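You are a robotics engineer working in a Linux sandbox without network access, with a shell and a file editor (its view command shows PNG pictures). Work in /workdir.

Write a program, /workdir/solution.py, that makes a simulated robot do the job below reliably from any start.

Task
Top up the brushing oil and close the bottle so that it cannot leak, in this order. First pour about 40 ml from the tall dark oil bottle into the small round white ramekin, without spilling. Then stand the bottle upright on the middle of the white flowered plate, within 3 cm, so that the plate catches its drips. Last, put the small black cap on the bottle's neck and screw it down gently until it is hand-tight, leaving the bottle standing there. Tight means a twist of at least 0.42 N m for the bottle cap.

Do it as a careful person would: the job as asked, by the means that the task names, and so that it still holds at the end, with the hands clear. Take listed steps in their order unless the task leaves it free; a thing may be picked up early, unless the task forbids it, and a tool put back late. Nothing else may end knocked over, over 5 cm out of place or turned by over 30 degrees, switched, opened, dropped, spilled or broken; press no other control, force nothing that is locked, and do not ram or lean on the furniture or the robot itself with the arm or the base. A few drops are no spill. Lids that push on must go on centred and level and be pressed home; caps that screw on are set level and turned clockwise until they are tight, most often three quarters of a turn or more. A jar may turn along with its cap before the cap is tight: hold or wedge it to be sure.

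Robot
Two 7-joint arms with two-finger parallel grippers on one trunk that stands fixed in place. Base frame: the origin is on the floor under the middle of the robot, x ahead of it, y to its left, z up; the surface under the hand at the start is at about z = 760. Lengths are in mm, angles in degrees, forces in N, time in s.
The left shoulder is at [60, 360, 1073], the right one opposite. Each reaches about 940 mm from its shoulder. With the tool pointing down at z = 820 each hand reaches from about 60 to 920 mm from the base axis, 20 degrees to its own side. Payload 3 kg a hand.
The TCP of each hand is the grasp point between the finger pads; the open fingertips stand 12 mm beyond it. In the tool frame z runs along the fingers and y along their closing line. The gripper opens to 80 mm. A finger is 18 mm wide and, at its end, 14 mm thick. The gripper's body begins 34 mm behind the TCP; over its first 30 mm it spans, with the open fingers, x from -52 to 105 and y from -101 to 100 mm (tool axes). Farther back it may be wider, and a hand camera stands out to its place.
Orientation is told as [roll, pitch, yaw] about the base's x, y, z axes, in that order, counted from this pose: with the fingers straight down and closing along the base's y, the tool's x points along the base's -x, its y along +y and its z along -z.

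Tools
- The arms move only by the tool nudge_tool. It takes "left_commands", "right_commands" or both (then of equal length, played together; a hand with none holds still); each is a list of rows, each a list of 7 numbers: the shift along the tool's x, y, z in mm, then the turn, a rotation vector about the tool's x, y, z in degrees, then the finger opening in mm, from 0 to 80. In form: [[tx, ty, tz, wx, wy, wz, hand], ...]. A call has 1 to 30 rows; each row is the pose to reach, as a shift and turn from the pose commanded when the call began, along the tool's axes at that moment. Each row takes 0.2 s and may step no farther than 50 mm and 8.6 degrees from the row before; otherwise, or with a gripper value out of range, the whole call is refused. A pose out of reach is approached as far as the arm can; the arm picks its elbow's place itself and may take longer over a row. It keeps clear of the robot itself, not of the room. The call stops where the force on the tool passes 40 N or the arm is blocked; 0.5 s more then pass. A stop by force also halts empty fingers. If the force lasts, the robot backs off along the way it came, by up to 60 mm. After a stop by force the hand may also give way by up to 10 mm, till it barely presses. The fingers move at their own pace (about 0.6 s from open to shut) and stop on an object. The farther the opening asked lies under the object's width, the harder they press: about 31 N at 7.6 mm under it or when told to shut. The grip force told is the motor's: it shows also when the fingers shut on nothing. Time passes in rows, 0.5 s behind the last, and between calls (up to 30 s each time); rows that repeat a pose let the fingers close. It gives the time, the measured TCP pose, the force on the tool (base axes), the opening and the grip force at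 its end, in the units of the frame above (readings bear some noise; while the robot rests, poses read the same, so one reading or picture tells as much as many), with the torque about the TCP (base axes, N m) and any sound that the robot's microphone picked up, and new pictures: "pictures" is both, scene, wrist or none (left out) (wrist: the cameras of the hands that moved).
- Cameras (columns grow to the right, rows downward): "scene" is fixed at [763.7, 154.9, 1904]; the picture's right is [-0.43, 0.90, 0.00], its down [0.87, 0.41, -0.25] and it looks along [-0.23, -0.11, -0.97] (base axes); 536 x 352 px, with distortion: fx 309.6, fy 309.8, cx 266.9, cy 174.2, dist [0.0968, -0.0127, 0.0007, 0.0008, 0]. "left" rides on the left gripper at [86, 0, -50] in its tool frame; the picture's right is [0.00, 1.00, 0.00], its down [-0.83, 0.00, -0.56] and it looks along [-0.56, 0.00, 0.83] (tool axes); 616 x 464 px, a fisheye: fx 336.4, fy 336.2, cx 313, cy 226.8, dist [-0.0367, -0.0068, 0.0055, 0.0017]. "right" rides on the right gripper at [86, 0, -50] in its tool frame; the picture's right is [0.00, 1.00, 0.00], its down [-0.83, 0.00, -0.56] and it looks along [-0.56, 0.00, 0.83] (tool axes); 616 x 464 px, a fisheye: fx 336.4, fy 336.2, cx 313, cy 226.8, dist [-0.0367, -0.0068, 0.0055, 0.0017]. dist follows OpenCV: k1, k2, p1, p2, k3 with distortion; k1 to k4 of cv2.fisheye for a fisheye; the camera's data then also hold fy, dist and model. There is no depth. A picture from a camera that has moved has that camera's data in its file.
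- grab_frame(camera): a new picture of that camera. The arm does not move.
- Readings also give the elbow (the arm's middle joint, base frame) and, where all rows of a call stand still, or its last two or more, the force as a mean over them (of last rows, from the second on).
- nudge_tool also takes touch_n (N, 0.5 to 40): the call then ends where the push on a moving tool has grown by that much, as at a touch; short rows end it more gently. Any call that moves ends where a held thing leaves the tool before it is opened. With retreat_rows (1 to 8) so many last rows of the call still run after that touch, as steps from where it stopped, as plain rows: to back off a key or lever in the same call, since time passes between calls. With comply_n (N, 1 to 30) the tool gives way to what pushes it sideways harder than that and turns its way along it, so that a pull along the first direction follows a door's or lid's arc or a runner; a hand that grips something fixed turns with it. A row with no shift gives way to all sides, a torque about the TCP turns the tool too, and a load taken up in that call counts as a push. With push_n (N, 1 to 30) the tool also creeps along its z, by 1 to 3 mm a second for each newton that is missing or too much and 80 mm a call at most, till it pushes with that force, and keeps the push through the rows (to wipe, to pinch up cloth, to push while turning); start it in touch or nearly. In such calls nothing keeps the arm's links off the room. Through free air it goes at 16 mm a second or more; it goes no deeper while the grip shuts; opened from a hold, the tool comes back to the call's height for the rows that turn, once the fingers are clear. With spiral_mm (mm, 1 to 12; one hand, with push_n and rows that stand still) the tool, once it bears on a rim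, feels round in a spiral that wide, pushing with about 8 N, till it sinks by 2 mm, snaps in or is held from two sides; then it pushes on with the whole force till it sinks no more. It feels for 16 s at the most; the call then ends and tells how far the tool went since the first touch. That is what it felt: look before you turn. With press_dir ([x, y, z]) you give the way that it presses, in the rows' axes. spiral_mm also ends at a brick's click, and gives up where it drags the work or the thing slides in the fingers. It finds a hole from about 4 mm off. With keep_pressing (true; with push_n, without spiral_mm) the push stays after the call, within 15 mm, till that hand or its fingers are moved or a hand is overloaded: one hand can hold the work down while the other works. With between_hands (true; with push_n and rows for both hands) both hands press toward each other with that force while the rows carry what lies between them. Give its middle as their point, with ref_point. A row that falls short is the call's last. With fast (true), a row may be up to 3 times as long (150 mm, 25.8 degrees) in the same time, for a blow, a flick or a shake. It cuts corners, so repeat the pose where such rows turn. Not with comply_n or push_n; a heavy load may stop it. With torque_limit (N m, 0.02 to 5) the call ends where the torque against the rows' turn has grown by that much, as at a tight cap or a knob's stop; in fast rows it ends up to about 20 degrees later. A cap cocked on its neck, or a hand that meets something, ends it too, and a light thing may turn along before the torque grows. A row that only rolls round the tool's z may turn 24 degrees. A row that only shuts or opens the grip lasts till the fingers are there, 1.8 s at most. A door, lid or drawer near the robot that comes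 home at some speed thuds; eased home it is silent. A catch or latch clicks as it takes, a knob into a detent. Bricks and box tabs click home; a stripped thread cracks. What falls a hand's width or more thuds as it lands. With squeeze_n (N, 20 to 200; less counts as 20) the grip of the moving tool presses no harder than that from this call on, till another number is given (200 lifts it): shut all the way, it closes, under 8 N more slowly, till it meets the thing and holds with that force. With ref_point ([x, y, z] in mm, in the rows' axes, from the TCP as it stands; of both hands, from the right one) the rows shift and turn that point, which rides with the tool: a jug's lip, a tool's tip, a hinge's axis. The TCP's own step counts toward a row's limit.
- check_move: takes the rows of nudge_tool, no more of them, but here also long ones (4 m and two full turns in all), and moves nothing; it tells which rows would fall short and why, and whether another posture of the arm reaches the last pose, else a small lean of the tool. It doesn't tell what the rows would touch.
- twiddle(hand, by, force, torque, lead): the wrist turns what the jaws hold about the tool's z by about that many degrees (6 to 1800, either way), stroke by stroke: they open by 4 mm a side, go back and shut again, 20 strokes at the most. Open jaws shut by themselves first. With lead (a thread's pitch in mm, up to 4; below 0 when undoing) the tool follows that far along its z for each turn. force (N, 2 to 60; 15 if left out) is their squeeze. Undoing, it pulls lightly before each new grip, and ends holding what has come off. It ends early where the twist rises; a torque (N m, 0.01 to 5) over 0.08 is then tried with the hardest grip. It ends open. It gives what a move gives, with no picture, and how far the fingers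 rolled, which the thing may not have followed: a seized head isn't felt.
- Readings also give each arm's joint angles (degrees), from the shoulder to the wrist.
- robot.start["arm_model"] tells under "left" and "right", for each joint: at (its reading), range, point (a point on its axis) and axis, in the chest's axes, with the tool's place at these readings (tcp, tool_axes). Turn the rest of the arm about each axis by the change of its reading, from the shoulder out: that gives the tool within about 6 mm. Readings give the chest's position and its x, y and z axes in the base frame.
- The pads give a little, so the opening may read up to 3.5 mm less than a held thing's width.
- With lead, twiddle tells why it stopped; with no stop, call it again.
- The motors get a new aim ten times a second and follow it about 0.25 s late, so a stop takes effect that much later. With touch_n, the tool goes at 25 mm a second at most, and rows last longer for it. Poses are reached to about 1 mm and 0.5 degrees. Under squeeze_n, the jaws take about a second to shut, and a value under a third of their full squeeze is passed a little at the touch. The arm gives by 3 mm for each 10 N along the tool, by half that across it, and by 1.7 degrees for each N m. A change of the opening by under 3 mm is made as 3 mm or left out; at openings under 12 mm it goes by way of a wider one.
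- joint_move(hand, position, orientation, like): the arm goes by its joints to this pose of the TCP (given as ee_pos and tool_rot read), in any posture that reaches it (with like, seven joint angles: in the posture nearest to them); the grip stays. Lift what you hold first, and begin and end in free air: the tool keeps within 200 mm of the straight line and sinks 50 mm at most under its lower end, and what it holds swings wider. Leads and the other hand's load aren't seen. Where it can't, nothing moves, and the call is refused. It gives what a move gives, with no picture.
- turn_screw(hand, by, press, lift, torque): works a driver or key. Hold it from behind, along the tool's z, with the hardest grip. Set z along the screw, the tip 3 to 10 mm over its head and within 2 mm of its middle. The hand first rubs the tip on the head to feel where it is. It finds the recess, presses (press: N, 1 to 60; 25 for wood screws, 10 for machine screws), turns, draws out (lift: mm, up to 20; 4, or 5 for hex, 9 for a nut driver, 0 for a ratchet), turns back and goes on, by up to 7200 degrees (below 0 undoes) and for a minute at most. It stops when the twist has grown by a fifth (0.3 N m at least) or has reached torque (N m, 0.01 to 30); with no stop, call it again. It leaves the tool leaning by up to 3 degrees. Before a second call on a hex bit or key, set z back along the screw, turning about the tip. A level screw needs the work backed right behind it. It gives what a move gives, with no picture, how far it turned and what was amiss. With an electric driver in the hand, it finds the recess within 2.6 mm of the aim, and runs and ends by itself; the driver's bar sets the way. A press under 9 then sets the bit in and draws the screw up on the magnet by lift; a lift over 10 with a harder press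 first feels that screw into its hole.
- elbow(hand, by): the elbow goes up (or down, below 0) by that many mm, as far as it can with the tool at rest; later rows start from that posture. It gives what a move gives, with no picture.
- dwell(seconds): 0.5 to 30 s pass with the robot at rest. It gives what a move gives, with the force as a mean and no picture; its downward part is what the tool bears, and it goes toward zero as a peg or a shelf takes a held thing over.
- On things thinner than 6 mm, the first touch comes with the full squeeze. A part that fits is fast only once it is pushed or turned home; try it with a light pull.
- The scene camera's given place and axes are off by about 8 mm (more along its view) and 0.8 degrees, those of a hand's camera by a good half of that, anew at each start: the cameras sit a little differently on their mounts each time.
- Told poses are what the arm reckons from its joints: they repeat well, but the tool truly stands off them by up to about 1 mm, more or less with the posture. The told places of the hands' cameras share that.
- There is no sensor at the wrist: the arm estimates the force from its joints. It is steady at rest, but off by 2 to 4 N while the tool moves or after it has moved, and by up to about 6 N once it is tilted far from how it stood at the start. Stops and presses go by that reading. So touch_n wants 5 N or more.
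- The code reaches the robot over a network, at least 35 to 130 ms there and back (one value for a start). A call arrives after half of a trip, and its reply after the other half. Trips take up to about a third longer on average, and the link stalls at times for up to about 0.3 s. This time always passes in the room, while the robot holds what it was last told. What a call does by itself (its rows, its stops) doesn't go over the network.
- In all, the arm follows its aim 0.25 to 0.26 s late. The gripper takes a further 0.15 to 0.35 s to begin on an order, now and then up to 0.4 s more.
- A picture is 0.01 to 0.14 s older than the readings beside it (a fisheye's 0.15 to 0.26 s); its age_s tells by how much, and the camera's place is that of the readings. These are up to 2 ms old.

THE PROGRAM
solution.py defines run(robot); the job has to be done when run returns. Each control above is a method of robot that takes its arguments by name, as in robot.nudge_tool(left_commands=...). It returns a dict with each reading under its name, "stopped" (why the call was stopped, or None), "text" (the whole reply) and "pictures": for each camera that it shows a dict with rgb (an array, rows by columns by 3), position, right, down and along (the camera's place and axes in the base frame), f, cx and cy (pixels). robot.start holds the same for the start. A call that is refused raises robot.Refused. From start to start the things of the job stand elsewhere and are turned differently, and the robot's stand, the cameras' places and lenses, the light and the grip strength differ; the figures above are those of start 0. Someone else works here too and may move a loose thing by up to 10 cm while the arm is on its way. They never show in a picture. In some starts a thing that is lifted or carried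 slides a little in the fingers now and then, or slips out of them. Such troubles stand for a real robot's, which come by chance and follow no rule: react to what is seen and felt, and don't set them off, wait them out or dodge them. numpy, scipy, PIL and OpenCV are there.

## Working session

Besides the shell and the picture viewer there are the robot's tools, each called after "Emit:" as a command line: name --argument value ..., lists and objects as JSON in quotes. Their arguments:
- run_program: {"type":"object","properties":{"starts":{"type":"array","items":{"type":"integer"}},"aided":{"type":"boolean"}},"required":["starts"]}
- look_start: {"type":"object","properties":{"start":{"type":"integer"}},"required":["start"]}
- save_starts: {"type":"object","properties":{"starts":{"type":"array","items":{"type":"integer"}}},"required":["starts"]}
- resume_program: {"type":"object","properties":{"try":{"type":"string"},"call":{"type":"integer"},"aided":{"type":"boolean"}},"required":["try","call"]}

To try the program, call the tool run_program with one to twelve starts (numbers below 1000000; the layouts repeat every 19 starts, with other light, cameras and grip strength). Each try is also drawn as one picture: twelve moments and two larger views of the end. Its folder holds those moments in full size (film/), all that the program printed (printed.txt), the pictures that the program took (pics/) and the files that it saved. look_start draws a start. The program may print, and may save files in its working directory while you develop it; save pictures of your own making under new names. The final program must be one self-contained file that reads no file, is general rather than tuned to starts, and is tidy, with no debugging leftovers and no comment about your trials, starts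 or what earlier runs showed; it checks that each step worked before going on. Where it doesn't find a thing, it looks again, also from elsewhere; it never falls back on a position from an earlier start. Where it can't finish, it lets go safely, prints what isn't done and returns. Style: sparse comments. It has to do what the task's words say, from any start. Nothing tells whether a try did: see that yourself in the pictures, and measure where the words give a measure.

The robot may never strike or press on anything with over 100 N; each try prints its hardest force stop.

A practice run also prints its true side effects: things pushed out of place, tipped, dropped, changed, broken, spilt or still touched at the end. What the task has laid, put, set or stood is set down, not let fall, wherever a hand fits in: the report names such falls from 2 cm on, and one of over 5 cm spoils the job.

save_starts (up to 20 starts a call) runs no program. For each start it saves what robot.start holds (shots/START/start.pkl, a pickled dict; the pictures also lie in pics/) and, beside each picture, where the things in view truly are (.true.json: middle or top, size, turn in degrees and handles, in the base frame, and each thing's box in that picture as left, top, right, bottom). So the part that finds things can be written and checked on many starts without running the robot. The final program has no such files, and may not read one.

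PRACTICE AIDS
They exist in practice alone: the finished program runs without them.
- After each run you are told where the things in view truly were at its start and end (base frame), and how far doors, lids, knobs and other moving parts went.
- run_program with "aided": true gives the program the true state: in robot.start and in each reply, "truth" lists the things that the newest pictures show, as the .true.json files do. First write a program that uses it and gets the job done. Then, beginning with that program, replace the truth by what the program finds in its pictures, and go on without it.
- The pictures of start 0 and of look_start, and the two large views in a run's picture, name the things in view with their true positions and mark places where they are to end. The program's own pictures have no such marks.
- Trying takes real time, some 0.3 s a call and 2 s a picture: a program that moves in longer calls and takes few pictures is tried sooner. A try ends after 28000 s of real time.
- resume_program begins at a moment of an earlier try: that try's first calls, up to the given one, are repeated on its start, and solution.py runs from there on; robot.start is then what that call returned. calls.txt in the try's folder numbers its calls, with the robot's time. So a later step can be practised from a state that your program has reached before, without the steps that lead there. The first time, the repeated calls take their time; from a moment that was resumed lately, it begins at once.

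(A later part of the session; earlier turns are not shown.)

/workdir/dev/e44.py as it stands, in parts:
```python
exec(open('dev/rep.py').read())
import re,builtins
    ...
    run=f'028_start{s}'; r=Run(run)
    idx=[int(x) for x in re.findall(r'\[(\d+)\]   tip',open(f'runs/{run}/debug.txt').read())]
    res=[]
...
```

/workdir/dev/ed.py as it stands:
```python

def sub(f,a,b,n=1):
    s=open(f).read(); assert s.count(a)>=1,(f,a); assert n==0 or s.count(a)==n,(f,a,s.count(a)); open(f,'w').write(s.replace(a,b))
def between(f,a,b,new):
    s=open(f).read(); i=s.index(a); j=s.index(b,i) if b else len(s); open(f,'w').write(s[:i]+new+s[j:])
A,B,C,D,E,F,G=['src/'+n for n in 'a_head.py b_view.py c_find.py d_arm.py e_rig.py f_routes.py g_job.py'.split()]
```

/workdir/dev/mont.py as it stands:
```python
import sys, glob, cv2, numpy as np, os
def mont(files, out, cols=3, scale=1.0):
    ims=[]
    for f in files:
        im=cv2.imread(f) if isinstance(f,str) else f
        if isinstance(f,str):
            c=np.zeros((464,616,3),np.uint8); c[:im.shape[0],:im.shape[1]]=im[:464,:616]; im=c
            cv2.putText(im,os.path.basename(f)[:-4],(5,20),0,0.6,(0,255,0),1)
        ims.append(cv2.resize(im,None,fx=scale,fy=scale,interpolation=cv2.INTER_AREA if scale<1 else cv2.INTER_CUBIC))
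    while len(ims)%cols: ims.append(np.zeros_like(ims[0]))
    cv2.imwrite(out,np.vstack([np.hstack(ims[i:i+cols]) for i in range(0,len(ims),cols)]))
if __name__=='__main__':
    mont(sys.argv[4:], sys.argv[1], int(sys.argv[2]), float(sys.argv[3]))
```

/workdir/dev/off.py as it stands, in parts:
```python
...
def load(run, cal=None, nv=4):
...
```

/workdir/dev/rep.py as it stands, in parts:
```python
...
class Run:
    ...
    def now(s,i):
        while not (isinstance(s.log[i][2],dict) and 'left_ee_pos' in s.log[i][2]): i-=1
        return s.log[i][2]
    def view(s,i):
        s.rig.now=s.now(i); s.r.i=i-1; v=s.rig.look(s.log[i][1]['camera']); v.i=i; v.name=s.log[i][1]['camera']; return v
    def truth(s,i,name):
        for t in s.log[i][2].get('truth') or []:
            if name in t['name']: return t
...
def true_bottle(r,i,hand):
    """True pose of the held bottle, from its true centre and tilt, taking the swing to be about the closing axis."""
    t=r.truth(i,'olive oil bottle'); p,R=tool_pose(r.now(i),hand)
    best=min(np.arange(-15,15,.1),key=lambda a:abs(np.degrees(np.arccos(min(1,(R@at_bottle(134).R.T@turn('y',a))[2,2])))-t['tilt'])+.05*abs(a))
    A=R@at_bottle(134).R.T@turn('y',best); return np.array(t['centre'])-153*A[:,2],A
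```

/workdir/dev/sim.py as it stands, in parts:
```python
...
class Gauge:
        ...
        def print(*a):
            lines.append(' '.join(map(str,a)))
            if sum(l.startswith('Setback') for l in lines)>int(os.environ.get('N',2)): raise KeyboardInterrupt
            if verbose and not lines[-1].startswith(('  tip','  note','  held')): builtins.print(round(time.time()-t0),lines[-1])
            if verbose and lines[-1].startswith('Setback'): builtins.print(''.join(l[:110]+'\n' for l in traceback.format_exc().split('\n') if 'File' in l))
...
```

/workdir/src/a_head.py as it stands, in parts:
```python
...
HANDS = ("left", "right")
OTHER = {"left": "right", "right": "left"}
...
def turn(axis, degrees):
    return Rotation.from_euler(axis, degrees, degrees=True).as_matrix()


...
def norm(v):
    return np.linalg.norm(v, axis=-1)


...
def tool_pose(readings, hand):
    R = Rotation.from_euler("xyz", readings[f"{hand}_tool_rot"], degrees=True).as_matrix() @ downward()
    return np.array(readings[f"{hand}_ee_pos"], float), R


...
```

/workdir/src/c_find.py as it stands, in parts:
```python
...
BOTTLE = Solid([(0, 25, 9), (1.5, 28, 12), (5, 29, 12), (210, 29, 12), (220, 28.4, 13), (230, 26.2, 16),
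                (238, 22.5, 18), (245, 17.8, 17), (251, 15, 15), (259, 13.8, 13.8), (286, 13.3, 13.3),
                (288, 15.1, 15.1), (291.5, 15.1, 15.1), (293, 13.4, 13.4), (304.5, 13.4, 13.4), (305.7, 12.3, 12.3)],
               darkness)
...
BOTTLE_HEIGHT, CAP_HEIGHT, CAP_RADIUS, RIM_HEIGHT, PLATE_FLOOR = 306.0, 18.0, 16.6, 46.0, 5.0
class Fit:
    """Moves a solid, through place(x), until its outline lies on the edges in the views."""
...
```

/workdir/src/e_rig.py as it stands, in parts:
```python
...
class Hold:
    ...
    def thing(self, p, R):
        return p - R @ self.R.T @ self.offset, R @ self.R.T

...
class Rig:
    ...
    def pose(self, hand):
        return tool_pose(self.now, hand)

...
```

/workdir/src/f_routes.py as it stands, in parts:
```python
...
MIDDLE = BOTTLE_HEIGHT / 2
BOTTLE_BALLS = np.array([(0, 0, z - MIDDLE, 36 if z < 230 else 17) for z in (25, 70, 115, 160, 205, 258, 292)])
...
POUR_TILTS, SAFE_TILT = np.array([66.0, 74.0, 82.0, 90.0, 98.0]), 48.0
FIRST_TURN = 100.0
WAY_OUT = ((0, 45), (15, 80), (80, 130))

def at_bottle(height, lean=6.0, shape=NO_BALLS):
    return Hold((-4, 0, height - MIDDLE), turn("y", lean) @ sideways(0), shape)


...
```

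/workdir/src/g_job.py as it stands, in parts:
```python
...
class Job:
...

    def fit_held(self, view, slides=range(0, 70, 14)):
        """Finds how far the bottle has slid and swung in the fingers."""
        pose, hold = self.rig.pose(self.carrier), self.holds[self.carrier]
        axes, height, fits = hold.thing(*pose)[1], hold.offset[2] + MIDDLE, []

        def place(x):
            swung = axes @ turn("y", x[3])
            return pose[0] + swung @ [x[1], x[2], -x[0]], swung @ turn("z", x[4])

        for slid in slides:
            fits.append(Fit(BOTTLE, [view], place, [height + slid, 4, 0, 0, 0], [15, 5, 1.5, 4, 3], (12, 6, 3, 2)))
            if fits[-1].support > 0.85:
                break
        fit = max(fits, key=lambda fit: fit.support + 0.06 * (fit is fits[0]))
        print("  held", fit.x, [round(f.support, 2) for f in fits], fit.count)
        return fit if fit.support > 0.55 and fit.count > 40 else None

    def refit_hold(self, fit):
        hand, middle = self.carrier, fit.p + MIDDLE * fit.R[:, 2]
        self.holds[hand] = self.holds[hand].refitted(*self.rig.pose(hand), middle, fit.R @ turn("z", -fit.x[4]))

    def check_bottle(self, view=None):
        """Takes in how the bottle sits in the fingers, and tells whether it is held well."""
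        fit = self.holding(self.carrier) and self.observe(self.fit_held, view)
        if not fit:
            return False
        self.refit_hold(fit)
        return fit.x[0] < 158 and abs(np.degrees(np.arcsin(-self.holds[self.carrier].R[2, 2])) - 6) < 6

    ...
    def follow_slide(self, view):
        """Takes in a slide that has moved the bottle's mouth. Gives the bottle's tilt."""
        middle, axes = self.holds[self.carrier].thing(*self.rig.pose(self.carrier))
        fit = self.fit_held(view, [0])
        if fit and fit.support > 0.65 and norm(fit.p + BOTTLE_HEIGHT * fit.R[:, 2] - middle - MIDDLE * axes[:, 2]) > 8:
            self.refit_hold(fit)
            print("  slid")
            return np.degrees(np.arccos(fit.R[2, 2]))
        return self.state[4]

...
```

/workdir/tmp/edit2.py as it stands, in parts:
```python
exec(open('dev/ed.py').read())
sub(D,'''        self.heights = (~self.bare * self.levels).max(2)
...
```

```bash
cd /workdir && for d in runs/02[689]_*; do if grep -q " slid" $d/debug.txt; then echo "== $d"; grep -E "held|slid" $d/debug.txt | grep -B2 -A2 " slid" | sed -E 's/ +/ /g; s/held //' | tr '\n' ' ' | cut -c1-900; echo; echo "   first two/last two:" $(grep held $d/debug.txt | sed -n '2,3p' | sed -E 's/ +/ /g; s/held //') $(grep held $d/debug.txt | tail -2| sed -E 's/ +/ /g; s/held //') "stop tilt" $(grep " tip " $d/debug.txt | tail -2 | head -1 | awk '{print $3}'); fi; done | grep -v "^$"
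```

```text
== runs/026_start111
[63] [142.1 5. 4.5 0.3 4.9] [0.77] 132 [65] [143. 5.6 4.5 -2.6 1.1] [0.81] 134 [65] slid [67] [144.4 5.1 4.5 -0.2 4. ] [0.77] 129 [69] [144.6 5.3 4.5 -0.7 4.1] [0.78] 130 
   first two/last two: [40] [135.3 4.4 1.5 -0. -5. ] [0.96] 160 [55] [140.7 5.7 2.9 -5.9 0.1] [0.72, 0.69, 0.54, 0.49, 0.41] 137 [154] [148.3 12.8 2.9 -6.2 -1.8] [0.67, 0.82, 0.52, 0.41, 0.4] 137 [156] [147.3 12.4 3.1 -0.6 -9. ] [0.72, 0.5, 0.36, 0.38, 0.34] 118 stop tilt 88.93
== runs/026_start113
[78] [131.6 5.6 1.8 -0.1 -0.9] [0.85] 122 [80] [132.1 7.1 1.8 -5.3 -0.6] [0.9] 128 [80] slid [82] [132.6 5.6 1.8 0.3 -0.9] [0.86] 126 [84] [133.1 10.3 2. -4.1 -1. ] [0.86] 130 [84] slid [86] [133.2 8.9 1.7 0.2 -1.3] [0.9] 131 [88] [133.1 9.4 1.5 0.1 -1. ] [0.87] 126 
   first two/last two: [40] [134.6 5.8 4.5 -0.1 -4.1] [0.96] 107 [56] [133.1 5.5 2.2 -3.8 -2.7] [0.88] 147 [169] [143.8 14.8 3.5 -3.5 -9. ] [0.78, 0.76, 0.59, 0.41, 0.37] 135 [171] [145.2 14.5 4.2 0.2 -9. ] [0.69, 0.69, 0.48, 0.39, 0.26] 115 stop tilt 88.7
== runs/026_start117
[85] [144.1 12.9 3.6 -0.1 -0.5] [0.9] 120 [87] [145.7 14.8 3.7 -0.1 -4.2] [0.9] 112 [87] slid [89] [145.8 15.2 3.4 0.9 0. ] [0.93] 116 [91] [145.3 15.2 3. 0.6 -0.1] [0.94] 102 -- [103] [145.7 16.4 2.1 1.4 -2.1] [1.0] 94 [105] [145.5 17.5 1.2 1.9 -1.3] [1.0] 105 [105] slid [107] [145.5 15.2 1.7 -0.5 -0.6] [1.0] 99 [109] [146.5 15.3 1.8 -0.4 -0.1] [1.0] 100 
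   first two/last two: [61] [135.8 5.1 -4.1 -0.2 2.8] [0.82, 0.83, 0.72, 0.57, 0.43] 170 [63] [134.3 5.1 -2.9 0. 2.7] [0.81, 0.74, 0.55, 0.41, 0.35] 150 [165] [141.7 5. 3.5 -0.8 0.9] [0.97] 180 [167] [142.8 7.2 4.4 -0.3 -7.9] [0.9] 168 stop tilt 90.49
== runs/026_start118
[65] [138.3 5.3 0.7 -0.4 3.2] [0.65] 91 [67] [140.1 9.3 0.8 -0.8 -1.9] [0.65] 91 [67] slid [69] [140.4 7.6 1.2 1. -3.7] [0.64] 88 [71] [140.6 9.6 0.9 0.5 0.2] [0.7] 92 
   first two/last two: [39] [133.9 3.3 -0.7 -0.1 0.2] [0.9] 172 [51] [134.4 -0. -0.7 1.7 0.4] [0.62, 0.56, 0.29, 0.37, 0.38] 48 [139] [133.5 2.1 -2.2 -0.9 -3.4] [0.94] 153 [141] [135.2 1.8 -3.7 0.1 -1.6] [0.94] 191 stop tilt 88.02
== runs/028_start121
[58] [144.3 15.1 2.7 -0.5 0.3] [0.84] 104 [60] [145.1 15.2 3.4 0.3 9. ] [0.71] 89 [60] slid [62] [144. 14.8 2.4 -0.3 3.1] [0.94] 120 [64] [144.1 15.3 1.9 -0.3 2.5] [0.95] 114 -- [84] [146.5 18.7 1.6 1.4 0. ] [0.95] 105 [86] [146.4 19. 1.3 1.6 0. ] [0.97] 107 [86] slid [88] [145.5 17.9 1.1 -0.5 0.2] [0.97] 114 [90] [145.6 17.7 1. -0.1 0.2] [0.98] 112 
   first two/last two: [38] [134.5 4.7 -1. 0. 4.7] [0.91] 169 [50] [140.8 8.5 1. -6.7 3.6] [0.98] 119 [132] [147. 5.5 -2.3 -6. 1.3] [0.92] 160 [134] [147.6 5.3 -3. -0.1 1.9] [0.94] 150 stop tilt 89.45
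== runs/028_start122
[70] [139.2 7.3 -0.9 -1.2 -0.2] [0.9] 139 [72] [138.6 8.3 -1. -3.3 0.2] [0.9] 139 [72] slid [74] [137.6 7.1 -0.4 -0. -0.2] [0.88] 134 [76] [138.6 8.3 -1.2 -0. -0.3] [0.95] 138 
   first two/last two: [42] [135.2 4.4 0.9 -0.1 0.6] [0.88] 172 [52] [138. 6.5 -3.9 -1. 0.9] [0.89] 116 [138] [140.2 8. -1.9 -3.9 -2.9] [0.98] 187 [140] [141.6 8.4 -2.4 -0.1 -2.5] [0.99] 199 stop tilt 88.27
== runs/028_start125
[58] [136.1 2.8 0.1 -2.5 3.6] [0.99] 188 [60] [136.5 1.9 2.6 -10.9 -0. ] [0.82] 152 [60] slid [62] [137.9 2.7 3.9 -0.8 0.9] [0.82] 156 [64] [138.6 3.3 4.5 -1.1 1.3] [0.85] 156 [66] [134.3 2.6 -2.3 -1. -1.9] [0.86] 165 [68] [132.9 1.5 -3.7 -1.1 -0.7] [0.92] 153 [68] slid [70] [134.1 1.9 -3.1 0. 1. ] [0.9] 149 [72] [134.3 2.6 -2.1 -0.2 -0.1] [0.89] 132 -- [94] [136.5 5.6 0.2 -1.1 -4.1] [0.91] 116 [96] [138.9 7.3 3.6 -1.1 0.6] [0.93] 113 [96] slid [98] [136.5 5.7 0.4 0.1 -0.1] [0.95] 114 [100] [137. 5.3 1.1 0.2 0.1] [0.98] 121 
   first two/last two: [37] [134.4 2.8 -1.9 0.1 2. ] [0.97] 190 [50] [137. 2.6 0.8 -0.3 2.2] [0.87] 176 [152] [135.9 4.4 -1.8 1. 2.6] [0.95] 156 [154] [137.8 5.5 -4.5 -0.4 9. ] [0.82, 0.79, 0.8, 0.48, 0.3] 127 stop tilt 86.48
== runs/028_start128
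[65] [143.4 9. 1.4 1.2 0.3] [0.91] 117 [67] [144.3 11.1 1.7 1.4 -1. ] [0.99] 131 [67] slid [69] [144. 11.7 1.1 -0.9 -1. ] [0.98] 123 [71] [143.6 10.4 0.7 0. -1.7] [0.99] 133 
   first two/last two: [39] [133.1 4.5 0.9 0. 0.1] [0.97] 177 [49] [139.7 5.8 0.6 -0.1 3.3] [0.99] 117 [137] [138.2 4.8 1.6 -1.4 -1.4] [0.94] 177 [139] [138.3 4.4 2.6 0.3 -0.3] [0.89] 159 stop tilt 89.7
== runs/029_start135
[64] [144.6 13.3 4.5 0.3 4.2] [0.56] 83 [66] [143.1 15.2 4.1 -0.4 0.2] [0.73] 100 [66] slid [68] [143.4 14.8 3.2 -0. -1.1] [0.85] 110 [70] [140.7 13.1 3.2 -0.1 -0.7] [0.9] 110 -- [82] [143.8 8.9 2. 3.5 1.4] [0.89] 110 [84] [144.6 -11. 1.6 12. 1.2] [0.89] 102 [84] slid [86] [143.2 7.7 0.4 -8.9 -2.5] [0.86] 119 [88] [142.1 -2. 0.1 -5.5 -2.7] [0.87] 119 -- [116] [143.4 2. 0.5 -6.1 -2.8] [0.88] 112 [118] [142.1 1.7 -0. -7.2 -3.6] [0.85] 114 [118] slid [120] [142.6 -10.1 0.8 6. -1.9] [0.94] 113 [122] [145.9 -11. 0.6 8.6 -0.3] [0.92] 108 [122] slid [183] [134.7 6.3 4.5 -0.7 -4.5] [0.89] 164 [185] [133.3 5.5 3.1 0.1 -3.1] [0.89] 167 
   first two/last two: [40] [134.1 7.3 -4.5 -0.2 6.1] [0.95] 100 [54] [135. 6.5 2.8 -0.3 0.8] [0.72, 0.7, 0.53, 0.33, 0.3] 100 [277] [135.7 6.4 2.9 -8.5 -4.5] [0.82, 0.82, 0.54, 0.52, 0.43] 146 [279] [144.2 5.7 3. 2.6 -3.5] [0.98] 175 stop tilt 88.42
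== runs/029_start144
[68] [141.1 0.9 4.5 -6.9 -1.7] [0.61] 116 [70] [133.7 -1.9 1.7 -7.2 -0.8] [0.79] 145 [70] slid [72] [134.3 -0.5 1.8 -0.3 -0. ] [0.84] 165 [74] [133.6 -1.1 1.4 -0.2 -0.7] [0.91] 156 
   first two/last two: [39] [133.6 2.2 -3.2 -0. 2.5] [1.0] 196 [64] [135.8 -0.6 4.5 -3.4 0.9] [0.87] 166 [173] [134.3 6.6 -4.5 -1. 3. ] [0.98] 157 [175] [135.5 7.2 -4.5 -0.5 9. ] [0.8, 0.79, 0.52, 0.36, 0.34] 126 stop tilt 90.22
```

```bash
cd /workdir && export OMP_NUM_THREADS=1 OPENBLAS_NUM_THREADS=1 && cat > dev/e48.py <<'E'
exec(open('dev/off.py').read())
np.set_printoptions(precision=0)
for f in sorted(glob.glob('runs/0[12]*/log.pkl')):
    L=pickle.load(open(f,'rb'))
    if len(L[0])!=3 or not L[0][2].get('truth'): continue
    rows=[]; last=L[0][2]
    for i,(n,k,o) in enumerate(L):
        if not isinstance(o,dict): continue
        if 'left_ee_pos' in o: last=o
        for t in (o.get('truth') or []) if n=='grab_frame' else []:
            if t['name']=='olive oil bottle' and (t['centre'][2]>925 or t.get('tilt',0)>20):
                for h in HANDS:
                    if 50<last[h+'_gripper_width']<70 and last[h+'_grasp_force']>10:
                        p,R=tool_pose(last,h); A0=R@at_bottle(134).R.T
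                        a=min(np.arange(-15,15,.5),key=lambda a:abs(np.degrees(np.arccos(min(1,(A0@turn('y',a))[2,2])))-t.get('tilt',0))+.05*abs(a))
                        A=A0@turn('y',a); d=(np.array(t['centre'])-153*A[:,2]-p)@A; rows.append([-d[2],d[0],d[1],a,t.get('tilt',0)])
    rows=np.array(rows)
    if len(rows)>8 and (rows[:,4]>60).any():
        P=rows[rows[:,4]>60]; print(f[5:-8],rows[0,:4],'pour',P[0,:4],P[-1,:4],'end',rows[-1,:4])
E
python3 dev/e48.py | sed -E 's/\. / /g; s/\.\]/]/g; s/ +/ /g; s/_start/_/'
```

```text
015_0 [153 4 1 -1] pour [160 3 1 2] [160 5 1 -2] end [159 5 0 -2]
017_4 [136 3 1 1] pour [135 4 -0 -1] [135 3 -0 -1] end [134 4 0 -1]
019_13 [135 3 -0 -1] pour [139 5 -0 -2] [198 27 0 -15] end [207 29 -5 -15]
019_4 [134 4 1 -1] pour [134 5 -0 -1] [133 5 -0 -1] end [133 3 0 0]
021_39 [148 3 -1 0] pour [147 3 -0 -1] [148 3 -0 0] end [147 4 0 -1]
021_40 [135 4 -0 0] pour [136 4 0 -11] [136 5 0 -10] end [135 5 -0 -11]
021_44 [134 6 -1 -0] pour [138 9 -1 -2] [137 8 -1 -2] end [139 10 -0 -2]
021_47 [133 4 -0 -0] pour [133 4 -1 -0] [132 4 -0 -0] end [133 4 -1 -0]
021_50 [134 3 1 -0] pour [135 3 0 -2] [135 4 0 -2] end [134 3 1 -0]
021_54 [134 3 1 0] pour [135 2 -0 -0] [135 2 -1 -0] end [134 2 1 0]
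024_59 [133 5 -1 0] pour [142 5 -0 -0] [142 5 -0 -0] end [143 4 -0 1]
024_60 [135 3 -0 1] pour [139 4 -0 -2] [140 3 0 -2] end [140 3 -0 -2]
024_62 [134 4 0 0] pour [145 4 -0 1] [145 4 -0 0] end [147 4 1 -2]
024_64 [134 3 -0 0] pour [134 3 -0 -4] [134 4 1 -4] end [134 3 -0 -4]
024_65 [135 2 1 0] pour [136 3 -0 -2] [137 3 -0 -1] end [143 4 0 -2]
024_66 [134 3 1 0] pour [135 2 1 0] [136 3 1 -0] end [134 3 1 -0]
024_67 [134 3 -0 0] pour [141 4 -0 -7] [142 5 -0 -10] end [151 7 0 -15]
024_68 [135 4 1 1] pour [137 3 -1 -2] [136 3 -1 -2] end [137 3 2 -12]
024_71 [134 5 0 0] pour [136 4 1 -4] [137 5 -0 -4] end [136 5 -0 -4]
024_72 [134 3 0 1] pour [135 4 -0 0] [135 4 0 0] end [134 4 0 0]
024_74 [133 2 -1 0] pour [135 2 1 -1] [135 3 0 -2] end [134 3 -0 -0]
024_75 [135 4 0 0] pour [136 5 0 -11] [136 5 1 -11] end [136 4 0 -10]
```

```bash
cd /workdir && export OMP_NUM_THREADS=1 OPENBLAS_NUM_THREADS=1 && cat > dev/e49.py <<'E'
exec(open('dev/rep.py').read())
import re,builtins,inspect,textwrap
print=lambda *a:None
src=open('src/g_job.py').read(); body=textwrap.dedent(src[src.index('    def fit_held'):src.index('    def refit_hold')])
VAR=eval(os.environ['VAR'])
for run in sys.argv[1:]:
    run=run.replace('_','_start'); r=Run(run); job=r.job; t=open(f'runs/{run}/debug.txt').read().split('Setback')[0]
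    idx=[int(x) for x in re.findall(r'\[(\d+)\]   tip',t)][:-1]
    if not idx: continue
    pre=[int(x) for x in re.findall(r'\[(\d+)\]   held',t) if int(x)<idx[0]]
    hand=job.carrier=OTHER[r.log[idx[0]][1]['camera']]; V={i:r.view(i) for i in pre+idx}; out=[]
    h0=float(re.findall(r'grasp \w+ ([\d.]+)',t)[0])
    for sp in VAR:
        exec(re.sub(r'\[15, [\d., ]+\]',str(sp),body)); Job.fit_held=fit_held
        job.holds[hand]=at_bottle(h0,shape=BOTTLE_BALLS); job.state=np.zeros(6); E=[]; n=0
        for i in pre+idx:
            r.rig.now=r.now(i); h=job.holds[hand]
            if i in pre:
                if f:=job.fit_held(V[i]): job.refit_hold(f)
                continue
            job.follow_slide(V[i]); n+=h is not job.holds[hand]
            m,A=job.holds[hand].thing(*r.rig.pose(hand)); sw=6-np.degrees(np.arcsin(-job.holds[hand].R[2,2]))
            if r.truth(i,'olive oil bottle'):
                p,B=true_bottle(r,i,hand); d=m+MIDDLE*A[:,2]-p-306*B[:,2]
                E.append([np.degrees(np.arccos(A[2,2])-np.arccos(B[2,2])),norm(d[:2]),d[2]])
            elif not r.log[0][2].get('truth'): E.append([sw,0,0])
        E=np.array(E or [[0,0,0]]); out.append(f"n{n} sw {E[:,0].min():5.1f}..{E[:,0].max():4.1f}"+(f" xy{E[:,1].max():3.0f} z{E[:,2].min():4.0f}..{E[:,2].max():2.0f}" if E[:,1].any() else ''))
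    builtins.print(run[-3:],' | '.join(out),flush=True)
E
export VAR="[[15,5,1.5,4,3],[15,1.5,1.5,4,3],[15,1,1,4,2]]"; python3 dev/e49.py 024_59 024_60 024_62 024_64 024_65 024_66 024_67 024_68 024_71 024_72 024_74 024_75 > tmp/o.txt 2>&1 & python3 dev/e49.py 029_135 028_121 026_117 028_125 029_144 026_111 026_113 026_118 028_128 2>&1 | tail -12; wait; tail -14 tmp/o.txt
```

```text
135 n3 sw  -0.8..11.2 | n2 sw  -0.3.. 4.9 | n2 sw  -0.3.. 5.8
121 n2 sw  -6.9..-5.0 | n2 sw  -6.8..-1.0 | n2 sw  -6.7..-0.6
117 n1 sw  -1.9..-1.1 | n1 sw  -1.8.. 1.5 | n1 sw  -1.8.. 0.8
125 n3 sw -13.4..-0.3 | n2 sw -11.2..-0.3 | n1 sw -11.3..-0.3
144 n1 sw -11.2..-4.0 | n1 sw -11.7..-11.7 | n1 sw -12.2..-12.2
111 n1 sw  -8.4..-5.8 | n1 sw  -8.4..-5.9 | n1 sw  -8.5..-5.8
113 n2 sw -13.2..-4.0 | n2 sw -13.2..-4.0 | n2 sw -13.1..-4.0
118 n1 sw   1.2.. 1.4 | n1 sw   1.3.. 1.3 | n1 sw   1.1.. 3.5
128 n1 sw  -0.1.. 1.3 | n2 sw  -0.1.. 5.7 | n1 sw   0.0.. 3.0
t59 n0 sw  -0.0.. 1.0 xy  5 z  -1.. 2 | n0 sw  -0.0.. 1.0 xy  5 z  -1.. 2 | n0 sw  -0.0.. 1.0 xy  3 z  -1.. 2
t60 n1 sw  -0.5.. 0.8 xy 16 z -10..-0 | n1 sw  -0.5.. 2.5 xy 13 z  -9.. 0 | n1 sw  -0.5.. 2.6 xy 12 z  -8.. 1
t62 n0 sw   1.6.. 2.5 xy  6 z  -5..-2 | n0 sw   1.4.. 2.3 xy  3 z  -3..-1 | n0 sw   0.1.. 1.0 xy  3 z  -3..-1
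t64 n2 sw   0.3.. 5.8 xy 21 z -18..-3 | n2 sw   0.8.. 6.0 xy 20 z -15..-2 | n2 sw  -1.0.. 1.7 xy  8 z  -5.. 4
t65 n0 sw  -1.1.. 0.0 xy  3 z  -1.. 2 | n0 sw  -1.1.. 0.0 xy  3 z  -1.. 2 | n0 sw  -1.0.. 0.1 xy  3 z  -1.. 2
t66 n0 sw  -0.2.. 0.7 xy  4 z  -1.. 2 | n0 sw  -0.2.. 0.7 xy  4 z  -2.. 2 | n0 sw  -0.3.. 0.6 xy  3 z  -1.. 2
t67 n1 sw  -0.2.. 4.4 xy  7 z -11.. 0 | n1 sw  -0.2.. 4.4 xy  7 z -11.. 0 | n1 sw  -0.3.. 4.3 xy  7 z -11.. 0
t68 n0 sw  -0.1.. 1.2 xy  7 z  -3.. 1 | n0 sw  -0.1.. 1.2 xy  7 z  -3.. 1 | n0 sw  -0.1.. 1.2 xy  5 z  -3.. 1
t71 n2 sw  -0.4.. 2.3 xy 14 z -14.. 0 | n2 sw  -0.5.. 3.6 xy 14 z -12.. 1 | n2 sw  -0.3.. 4.1 xy 14 z -13.. 0
t72 n0 sw  -0.7.. 0.2 xy  8 z  -3.. 0 | n0 sw  -0.7.. 0.2 xy  8 z  -3.. 0 | n0 sw  -0.6.. 0.3 xy  6 z  -2.. 0
t74 n1 sw  -1.1.. 0.4 xy  8 z  -3.. 3 | n1 sw  -0.5.. 0.9 xy  9 z  -4.. 3 | n0 sw  -0.6.. 0.4 xy  5 z  -1.. 3
t75 n0 sw  -0.0.. 1.0 xy  5 z  -5..-1 | n0 sw  -0.3.. 0.7 xy  4 z  -5..-2 | n0 sw  10.9..11.9 xy 10 z -35..-31
```

```bash
cd /workdir && export OMP_NUM_THREADS=1 OPENBLAS_NUM_THREADS=1 && python3 - <<'E'
exec(open('dev/ed.py').read())
between(G,'    def fit_held','    def refit_hold','''    def sag(self):
        """How far the bottle's heavy foot has swung down in the fingers."""
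        return GRIP_LEAN + np.degrees(np.arcsin(self.holds[self.carrier].R[2, 2]))

    def fit_held(self, view, slides=range(0, 70, 14)):
        """Finds how far the bottle has slid and swung in the fingers."""
        pose, hold = self.rig.pose(self.carrier), self.holds[self.carrier]
        axes, height, fits = hold.thing(*pose)[1], hold.offset[2] + MIDDLE, []

        def place(x):
            swung = axes @ turn("y", x[3])
            return pose[0] + swung @ [x[1], x[2], -x[0]], swung @ turn("z", x[4])

        for slid, swing in itertools.product(slides, (0, -7)):
            fits.append(Fit(BOTTLE, [view], place, [height + slid, 4, 0, swing, 0], [15, 1, 1, 4, 2], (12, 6, 3, 2)))
            if fits[-1].support > 0.85:
                break
        fit = max(fits, key=lambda fit: fit.support + 0.06 * (fit is fits[0]))
        print("  held", fit.x, [round(f.support, 2) for f in fits], fit.count)
        return fit if fit.support > 0.55 and fit.count > 40 else None

''')
sub(G,'GRIP_LEAN + np.degrees(np.arcsin(self.holds[self.carrier].R[2, 2]))','np.degrees(np.arcsin(-self.holds[self.carrier].R[2, 2])) - GRIP_LEAN')
sub(G,'abs(np.degrees(np.arcsin(-self.holds[self.carrier].R[2, 2])) - 6) < 6','abs(self.sag()) < 6')
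sub(F,'lean=6.0,','lean=GRIP_LEAN,')
sub(F,'FIRST_TURN = 100.0','GRIP_LEAN, FIRST_TURN = 6.0, 100.0')
sub(G,'''        if fit and fit.support > 0.65 and norm(fit.p + BOTTLE_HEIGHT * fit.R[:, 2] - middle - MIDDLE * axes[:, 2]) > 8:
''','''        credible = fit and fit.support > 0.65 and self.sag() - fit.x[3] > -2
        if credible and norm(fit.p + BOTTLE_HEIGHT * fit.R[:, 2] - middle - MIDDLE * axes[:, 2]) > 8:
''')
E
export VAR="[[15,1.5,1.5,4,3],[15,1,1,4,2],[15,0.6,0.6,4,1]]"; python3 dev/e49.py 024_59 024_60 024_62 024_64 024_67 024_68 024_71 024_72 024_74 024_75 > tmp/o.txt 2>&1 & python3 dev/e49.py 029_135 028_121 026_117 028_125 029_144 026_111 026_113 026_118 028_128 2>&1 | tail -12; wait; tail -14 tmp/o.txt
```

```text
135 n1 sw  -0.3.. 0.7 | n1 sw  -0.3.. 1.8 | n0 sw  -0.1..-0.1
121 n2 sw  -6.8..-1.0 | n1 sw  -6.7..-2.2 | n2 sw  -6.4.. 0.2
117 n1 sw  -1.8.. 1.5 | n1 sw  -1.7.. 1.3 | n1 sw  -1.6.. 1.9
125 n2 sw -11.2..-0.3 | n1 sw -11.3..-0.3 | n1 sw -11.4..-0.3
144 n1 sw -11.7..-11.7 | n1 sw -12.4..-12.4 | n1 sw -12.9..-12.9
111 n1 sw  -8.4..-5.9 | n1 sw  -8.5..-5.8 | n1 sw  -9.0..-5.9
113 n2 sw -13.2..-4.0 | n2 sw -13.1..-4.0 | n2 sw -13.1..-4.0
118 n1 sw   1.3.. 1.3 | n0 sw   1.1.. 1.1 | n0 sw   1.1.. 1.1
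128 n1 sw  -0.1.. 1.4 | n0 sw   0.0.. 0.0 | n0 sw  -0.1..-0.1
t59 n0 sw  -0.0.. 1.0 xy  5 z  -1.. 2 | n0 sw  -0.0.. 1.0 xy  3 z  -1.. 2 | n0 sw   0.0.. 1.0 xy  3 z  -1.. 2
t60 n1 sw  -0.5.. 2.5 xy 13 z  -9.. 0 | n1 sw  -0.5.. 2.6 xy 12 z  -8.. 1 | n0 sw  -0.3.. 0.6 xy  4 z  -1.. 2
t62 n0 sw  -0.5.. 0.4 xy  4 z  -2..-0 | n0 sw   0.1.. 1.0 xy  3 z  -3..-1 | n0 sw  -0.4.. 0.5 xy  2 z  -2..-0
t64 n1 sw   0.8.. 3.5 xy 17 z -12..-2 | n2 sw  -1.0.. 1.7 xy  8 z  -5.. 4 | n1 sw  -1.3.. 1.3 xy  5 z  -3.. 6
t67 n1 sw  -0.2.. 4.4 xy  7 z -11.. 0 | n1 sw  -0.3.. 4.3 xy  7 z -11.. 0 | n1 sw  -0.3.. 4.3 xy  8 z -11.. 0
t68 n0 sw  -0.1.. 1.2 xy  7 z  -3.. 1 | n0 sw  -0.1.. 1.2 xy  5 z  -3.. 1 | n0 sw  -0.1.. 1.2 xy  4 z  -3.. 1
t71 n2 sw  -0.5.. 3.6 xy 14 z -12.. 1 | n2 sw  -0.4.. 4.1 xy 15 z -13.. 0 | n1 sw  -0.3.. 3.9 xy 13 z -11.. 1
t72 n0 sw  -0.7.. 0.2 xy  8 z  -3.. 0 | n0 sw  -0.6.. 0.3 xy  6 z  -2.. 0 | n0 sw  -0.7.. 0.2 xy  4 z  -2.. 1
t74 n1 sw  -0.5.. 0.9 xy  9 z  -4.. 3 | n0 sw  -0.6.. 0.4 xy  5 z  -1.. 3 | n1 sw  -2.7.. 0.3 xy  8 z   0.. 9
t75 n0 sw  -0.4.. 0.6 xy  5 z  -3..-0 | n0 sw  -0.4.. 0.6 xy  3 z  -3.. 0 | n0 sw  -0.3.. 0.7 xy  2 z  -3.. 0
```

```bash
cd /workdir && export OMP_NUM_THREADS=1 OPENBLAS_NUM_THREADS=1 && python3 - <<'E'
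exec(open('dev/ed.py').read())
sub(G,'''        axes, height, fits = hold.thing(*pose)[1], hold.offset[2] + MIDDLE, []
''','''        axes, height, fits = hold.thing(*pose)[1], hold.offset[2] + MIDDLE, []
        # Of a tipped bottle little more than the neck is in view, which does not tell a shift from a swing.
        spread = (15, 5, 1.5, 4, 3) if axes[2, 2] > 0.8 else [15, 1, 1.2, 4, 1]
''')
sub(G,'[15, 1, 1, 4, 2], (12, 6, 3, 2)','spread, (12, 6, 3, 2)')
S='dev/e49.py'
sub(S,"print=lambda *a:None","SUP=[]; print=lambda *a:a[0]=='  held' and SUP.append(max(a[2]))")
sub(S,"E=[]; n=0","E=[]; n=0; SUP.clear()")
sub(S,'f"n{n} sw','f"s{np.median(SUP)*100:.0f} n{n} sw')
E
export VAR="[[15,0.6,1.5,4,1],[15,1,1.5,4,1],[15,0.7,1,4,1]]"; python3 dev/e49.py 024_60 024_62 024_64 024_67 024_71 024_72 024_74 024_75 > tmp/o.txt 2>&1 & python3 dev/e49.py 029_135 028_121 026_117 028_125 029_144 026_111 026_113 026_118 2>&1 | tail -12; wait; tail -14 tmp/o.txt
```

```text
135 s85 n0 sw  -0.2..-0.2 | s86 n1 sw  -0.4.. 1.8 | s85 n1 sw  -0.4.. 1.9
121 s88 n2 sw  -6.4.. 0.7 | s89 n2 sw  -6.6..-0.8 | s88 n2 sw  -6.5..-0.2
117 s93 n1 sw  -1.5.. 1.1 | s94 n1 sw  -1.7.. 1.2 | s93 n1 sw  -1.6.. 1.5
125 s94 n2 sw -12.3..-0.3 | s95 n2 sw -12.5..-0.3 | s93 n1 sw -11.3..-0.3
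144 s93 n1 sw -12.9..-12.9 | s94 n1 sw -12.0..-12.0 | s91 n1 sw -12.8..-12.8
111 s76 n1 sw  -8.3..-6.0 | s81 n1 sw  -8.3..-5.9 | s71 n1 sw  -8.2..-5.9
113 s71 n2 sw -12.9..-4.0 | s78 n2 sw -13.0..-4.0 | s72 n2 sw -13.0..-4.0
118 s86 n0 sw   0.9.. 0.9 | s85 n0 sw   1.1.. 1.1 | s85 n0 sw   0.9.. 0.9
t60 s92 n1 sw  -0.2.. 2.5 xy 11 z  -7.. 1 | s92 n0 sw  -0.4.. 0.6 xy  7 z  -2.. 1 | s91 n1 sw  -0.4.. 2.5 xy 11 z  -7.. 1
t62 s97 n0 sw  -0.4.. 0.5 xy  3 z  -2..-0 | s97 n0 sw  -0.5.. 0.5 xy  4 z  -2..-0 | s94 n0 sw  -0.4.. 0.5 xy  4 z  -3..-0
t64 s89 n1 sw   0.7.. 3.5 xy 13 z  -8..-2 | s89 n1 sw   0.8.. 3.7 xy 16 z -11..-3 | s79 n4 sw  -0.8.. 2.4 xy  9 z  -6.. 4
t67 s64 n1 sw  -0.2.. 4.3 xy  8 z -11.. 0 | s65 n1 sw  -0.3.. 4.3 xy  8 z -11.. 0 | s64 n1 sw  -0.2.. 4.3 xy  9 z -11.. 0
t71 s93 n3 sw  -0.3.. 4.2 xy 14 z -12.. 0 | s94 n2 sw  -0.3.. 4.1 xy 14 z -14.. 0 | s93 n1 sw  -0.3.. 3.2 xy 10 z  -9.. 0
t72 s72 n0 sw  -0.7.. 0.2 xy  6 z  -2.. 1 | s72 n0 sw  -0.7.. 0.2 xy  8 z  -3.. 0 | s70 n0 sw  -0.6.. 0.3 xy  6 z  -2.. 0
t74 s88 n1 sw  -0.6.. 2.1 xy  9 z  -5.. 3 | s88 n1 sw  -0.6.. 1.0 xy  8 z  -4.. 3 | s81 n0 sw  -0.5.. 0.5 xy  5 z  -1.. 3
t75 s88 n0 sw  -0.4.. 0.6 xy  4 z  -3..-0 | s88 n0 sw  -0.4.. 0.6 xy  5 z  -3..-0 | s89 n0 sw  -0.5.. 0.5 xy  3 z  -3.. 0
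```

```bash
cd /workdir && grep -n "spread" src/g_job.py && wc -l src/*.py && cat dev/build.sh
```

```text
343:        spread = (15, 5, 1.5, 4, 3) if axes[2, 2] > 0.8 else [15, 1, 1.2, 4, 1]
350:            fits.append(Fit(BOTTLE, [view], place, [height + slid, 4, 0, swing, 0], spread, (12, 6, 3, 2)))
  111 src/a_head.py
  176 src/b_view.py
  221 src/c_find.py
  145 src/d_arm.py
  257 src/e_rig.py
  163 src/f_routes.py
  801 src/g_job.py
 1874 total
cd /workdir
if [ "$1" = final ]; then cat src/*.py | grep -v '^ *print("  ' > solution.py; else cat src/*.py dev/logger.py > solution.py; fi
python3 -m py_compile solution.py && wc -l solution.py
```

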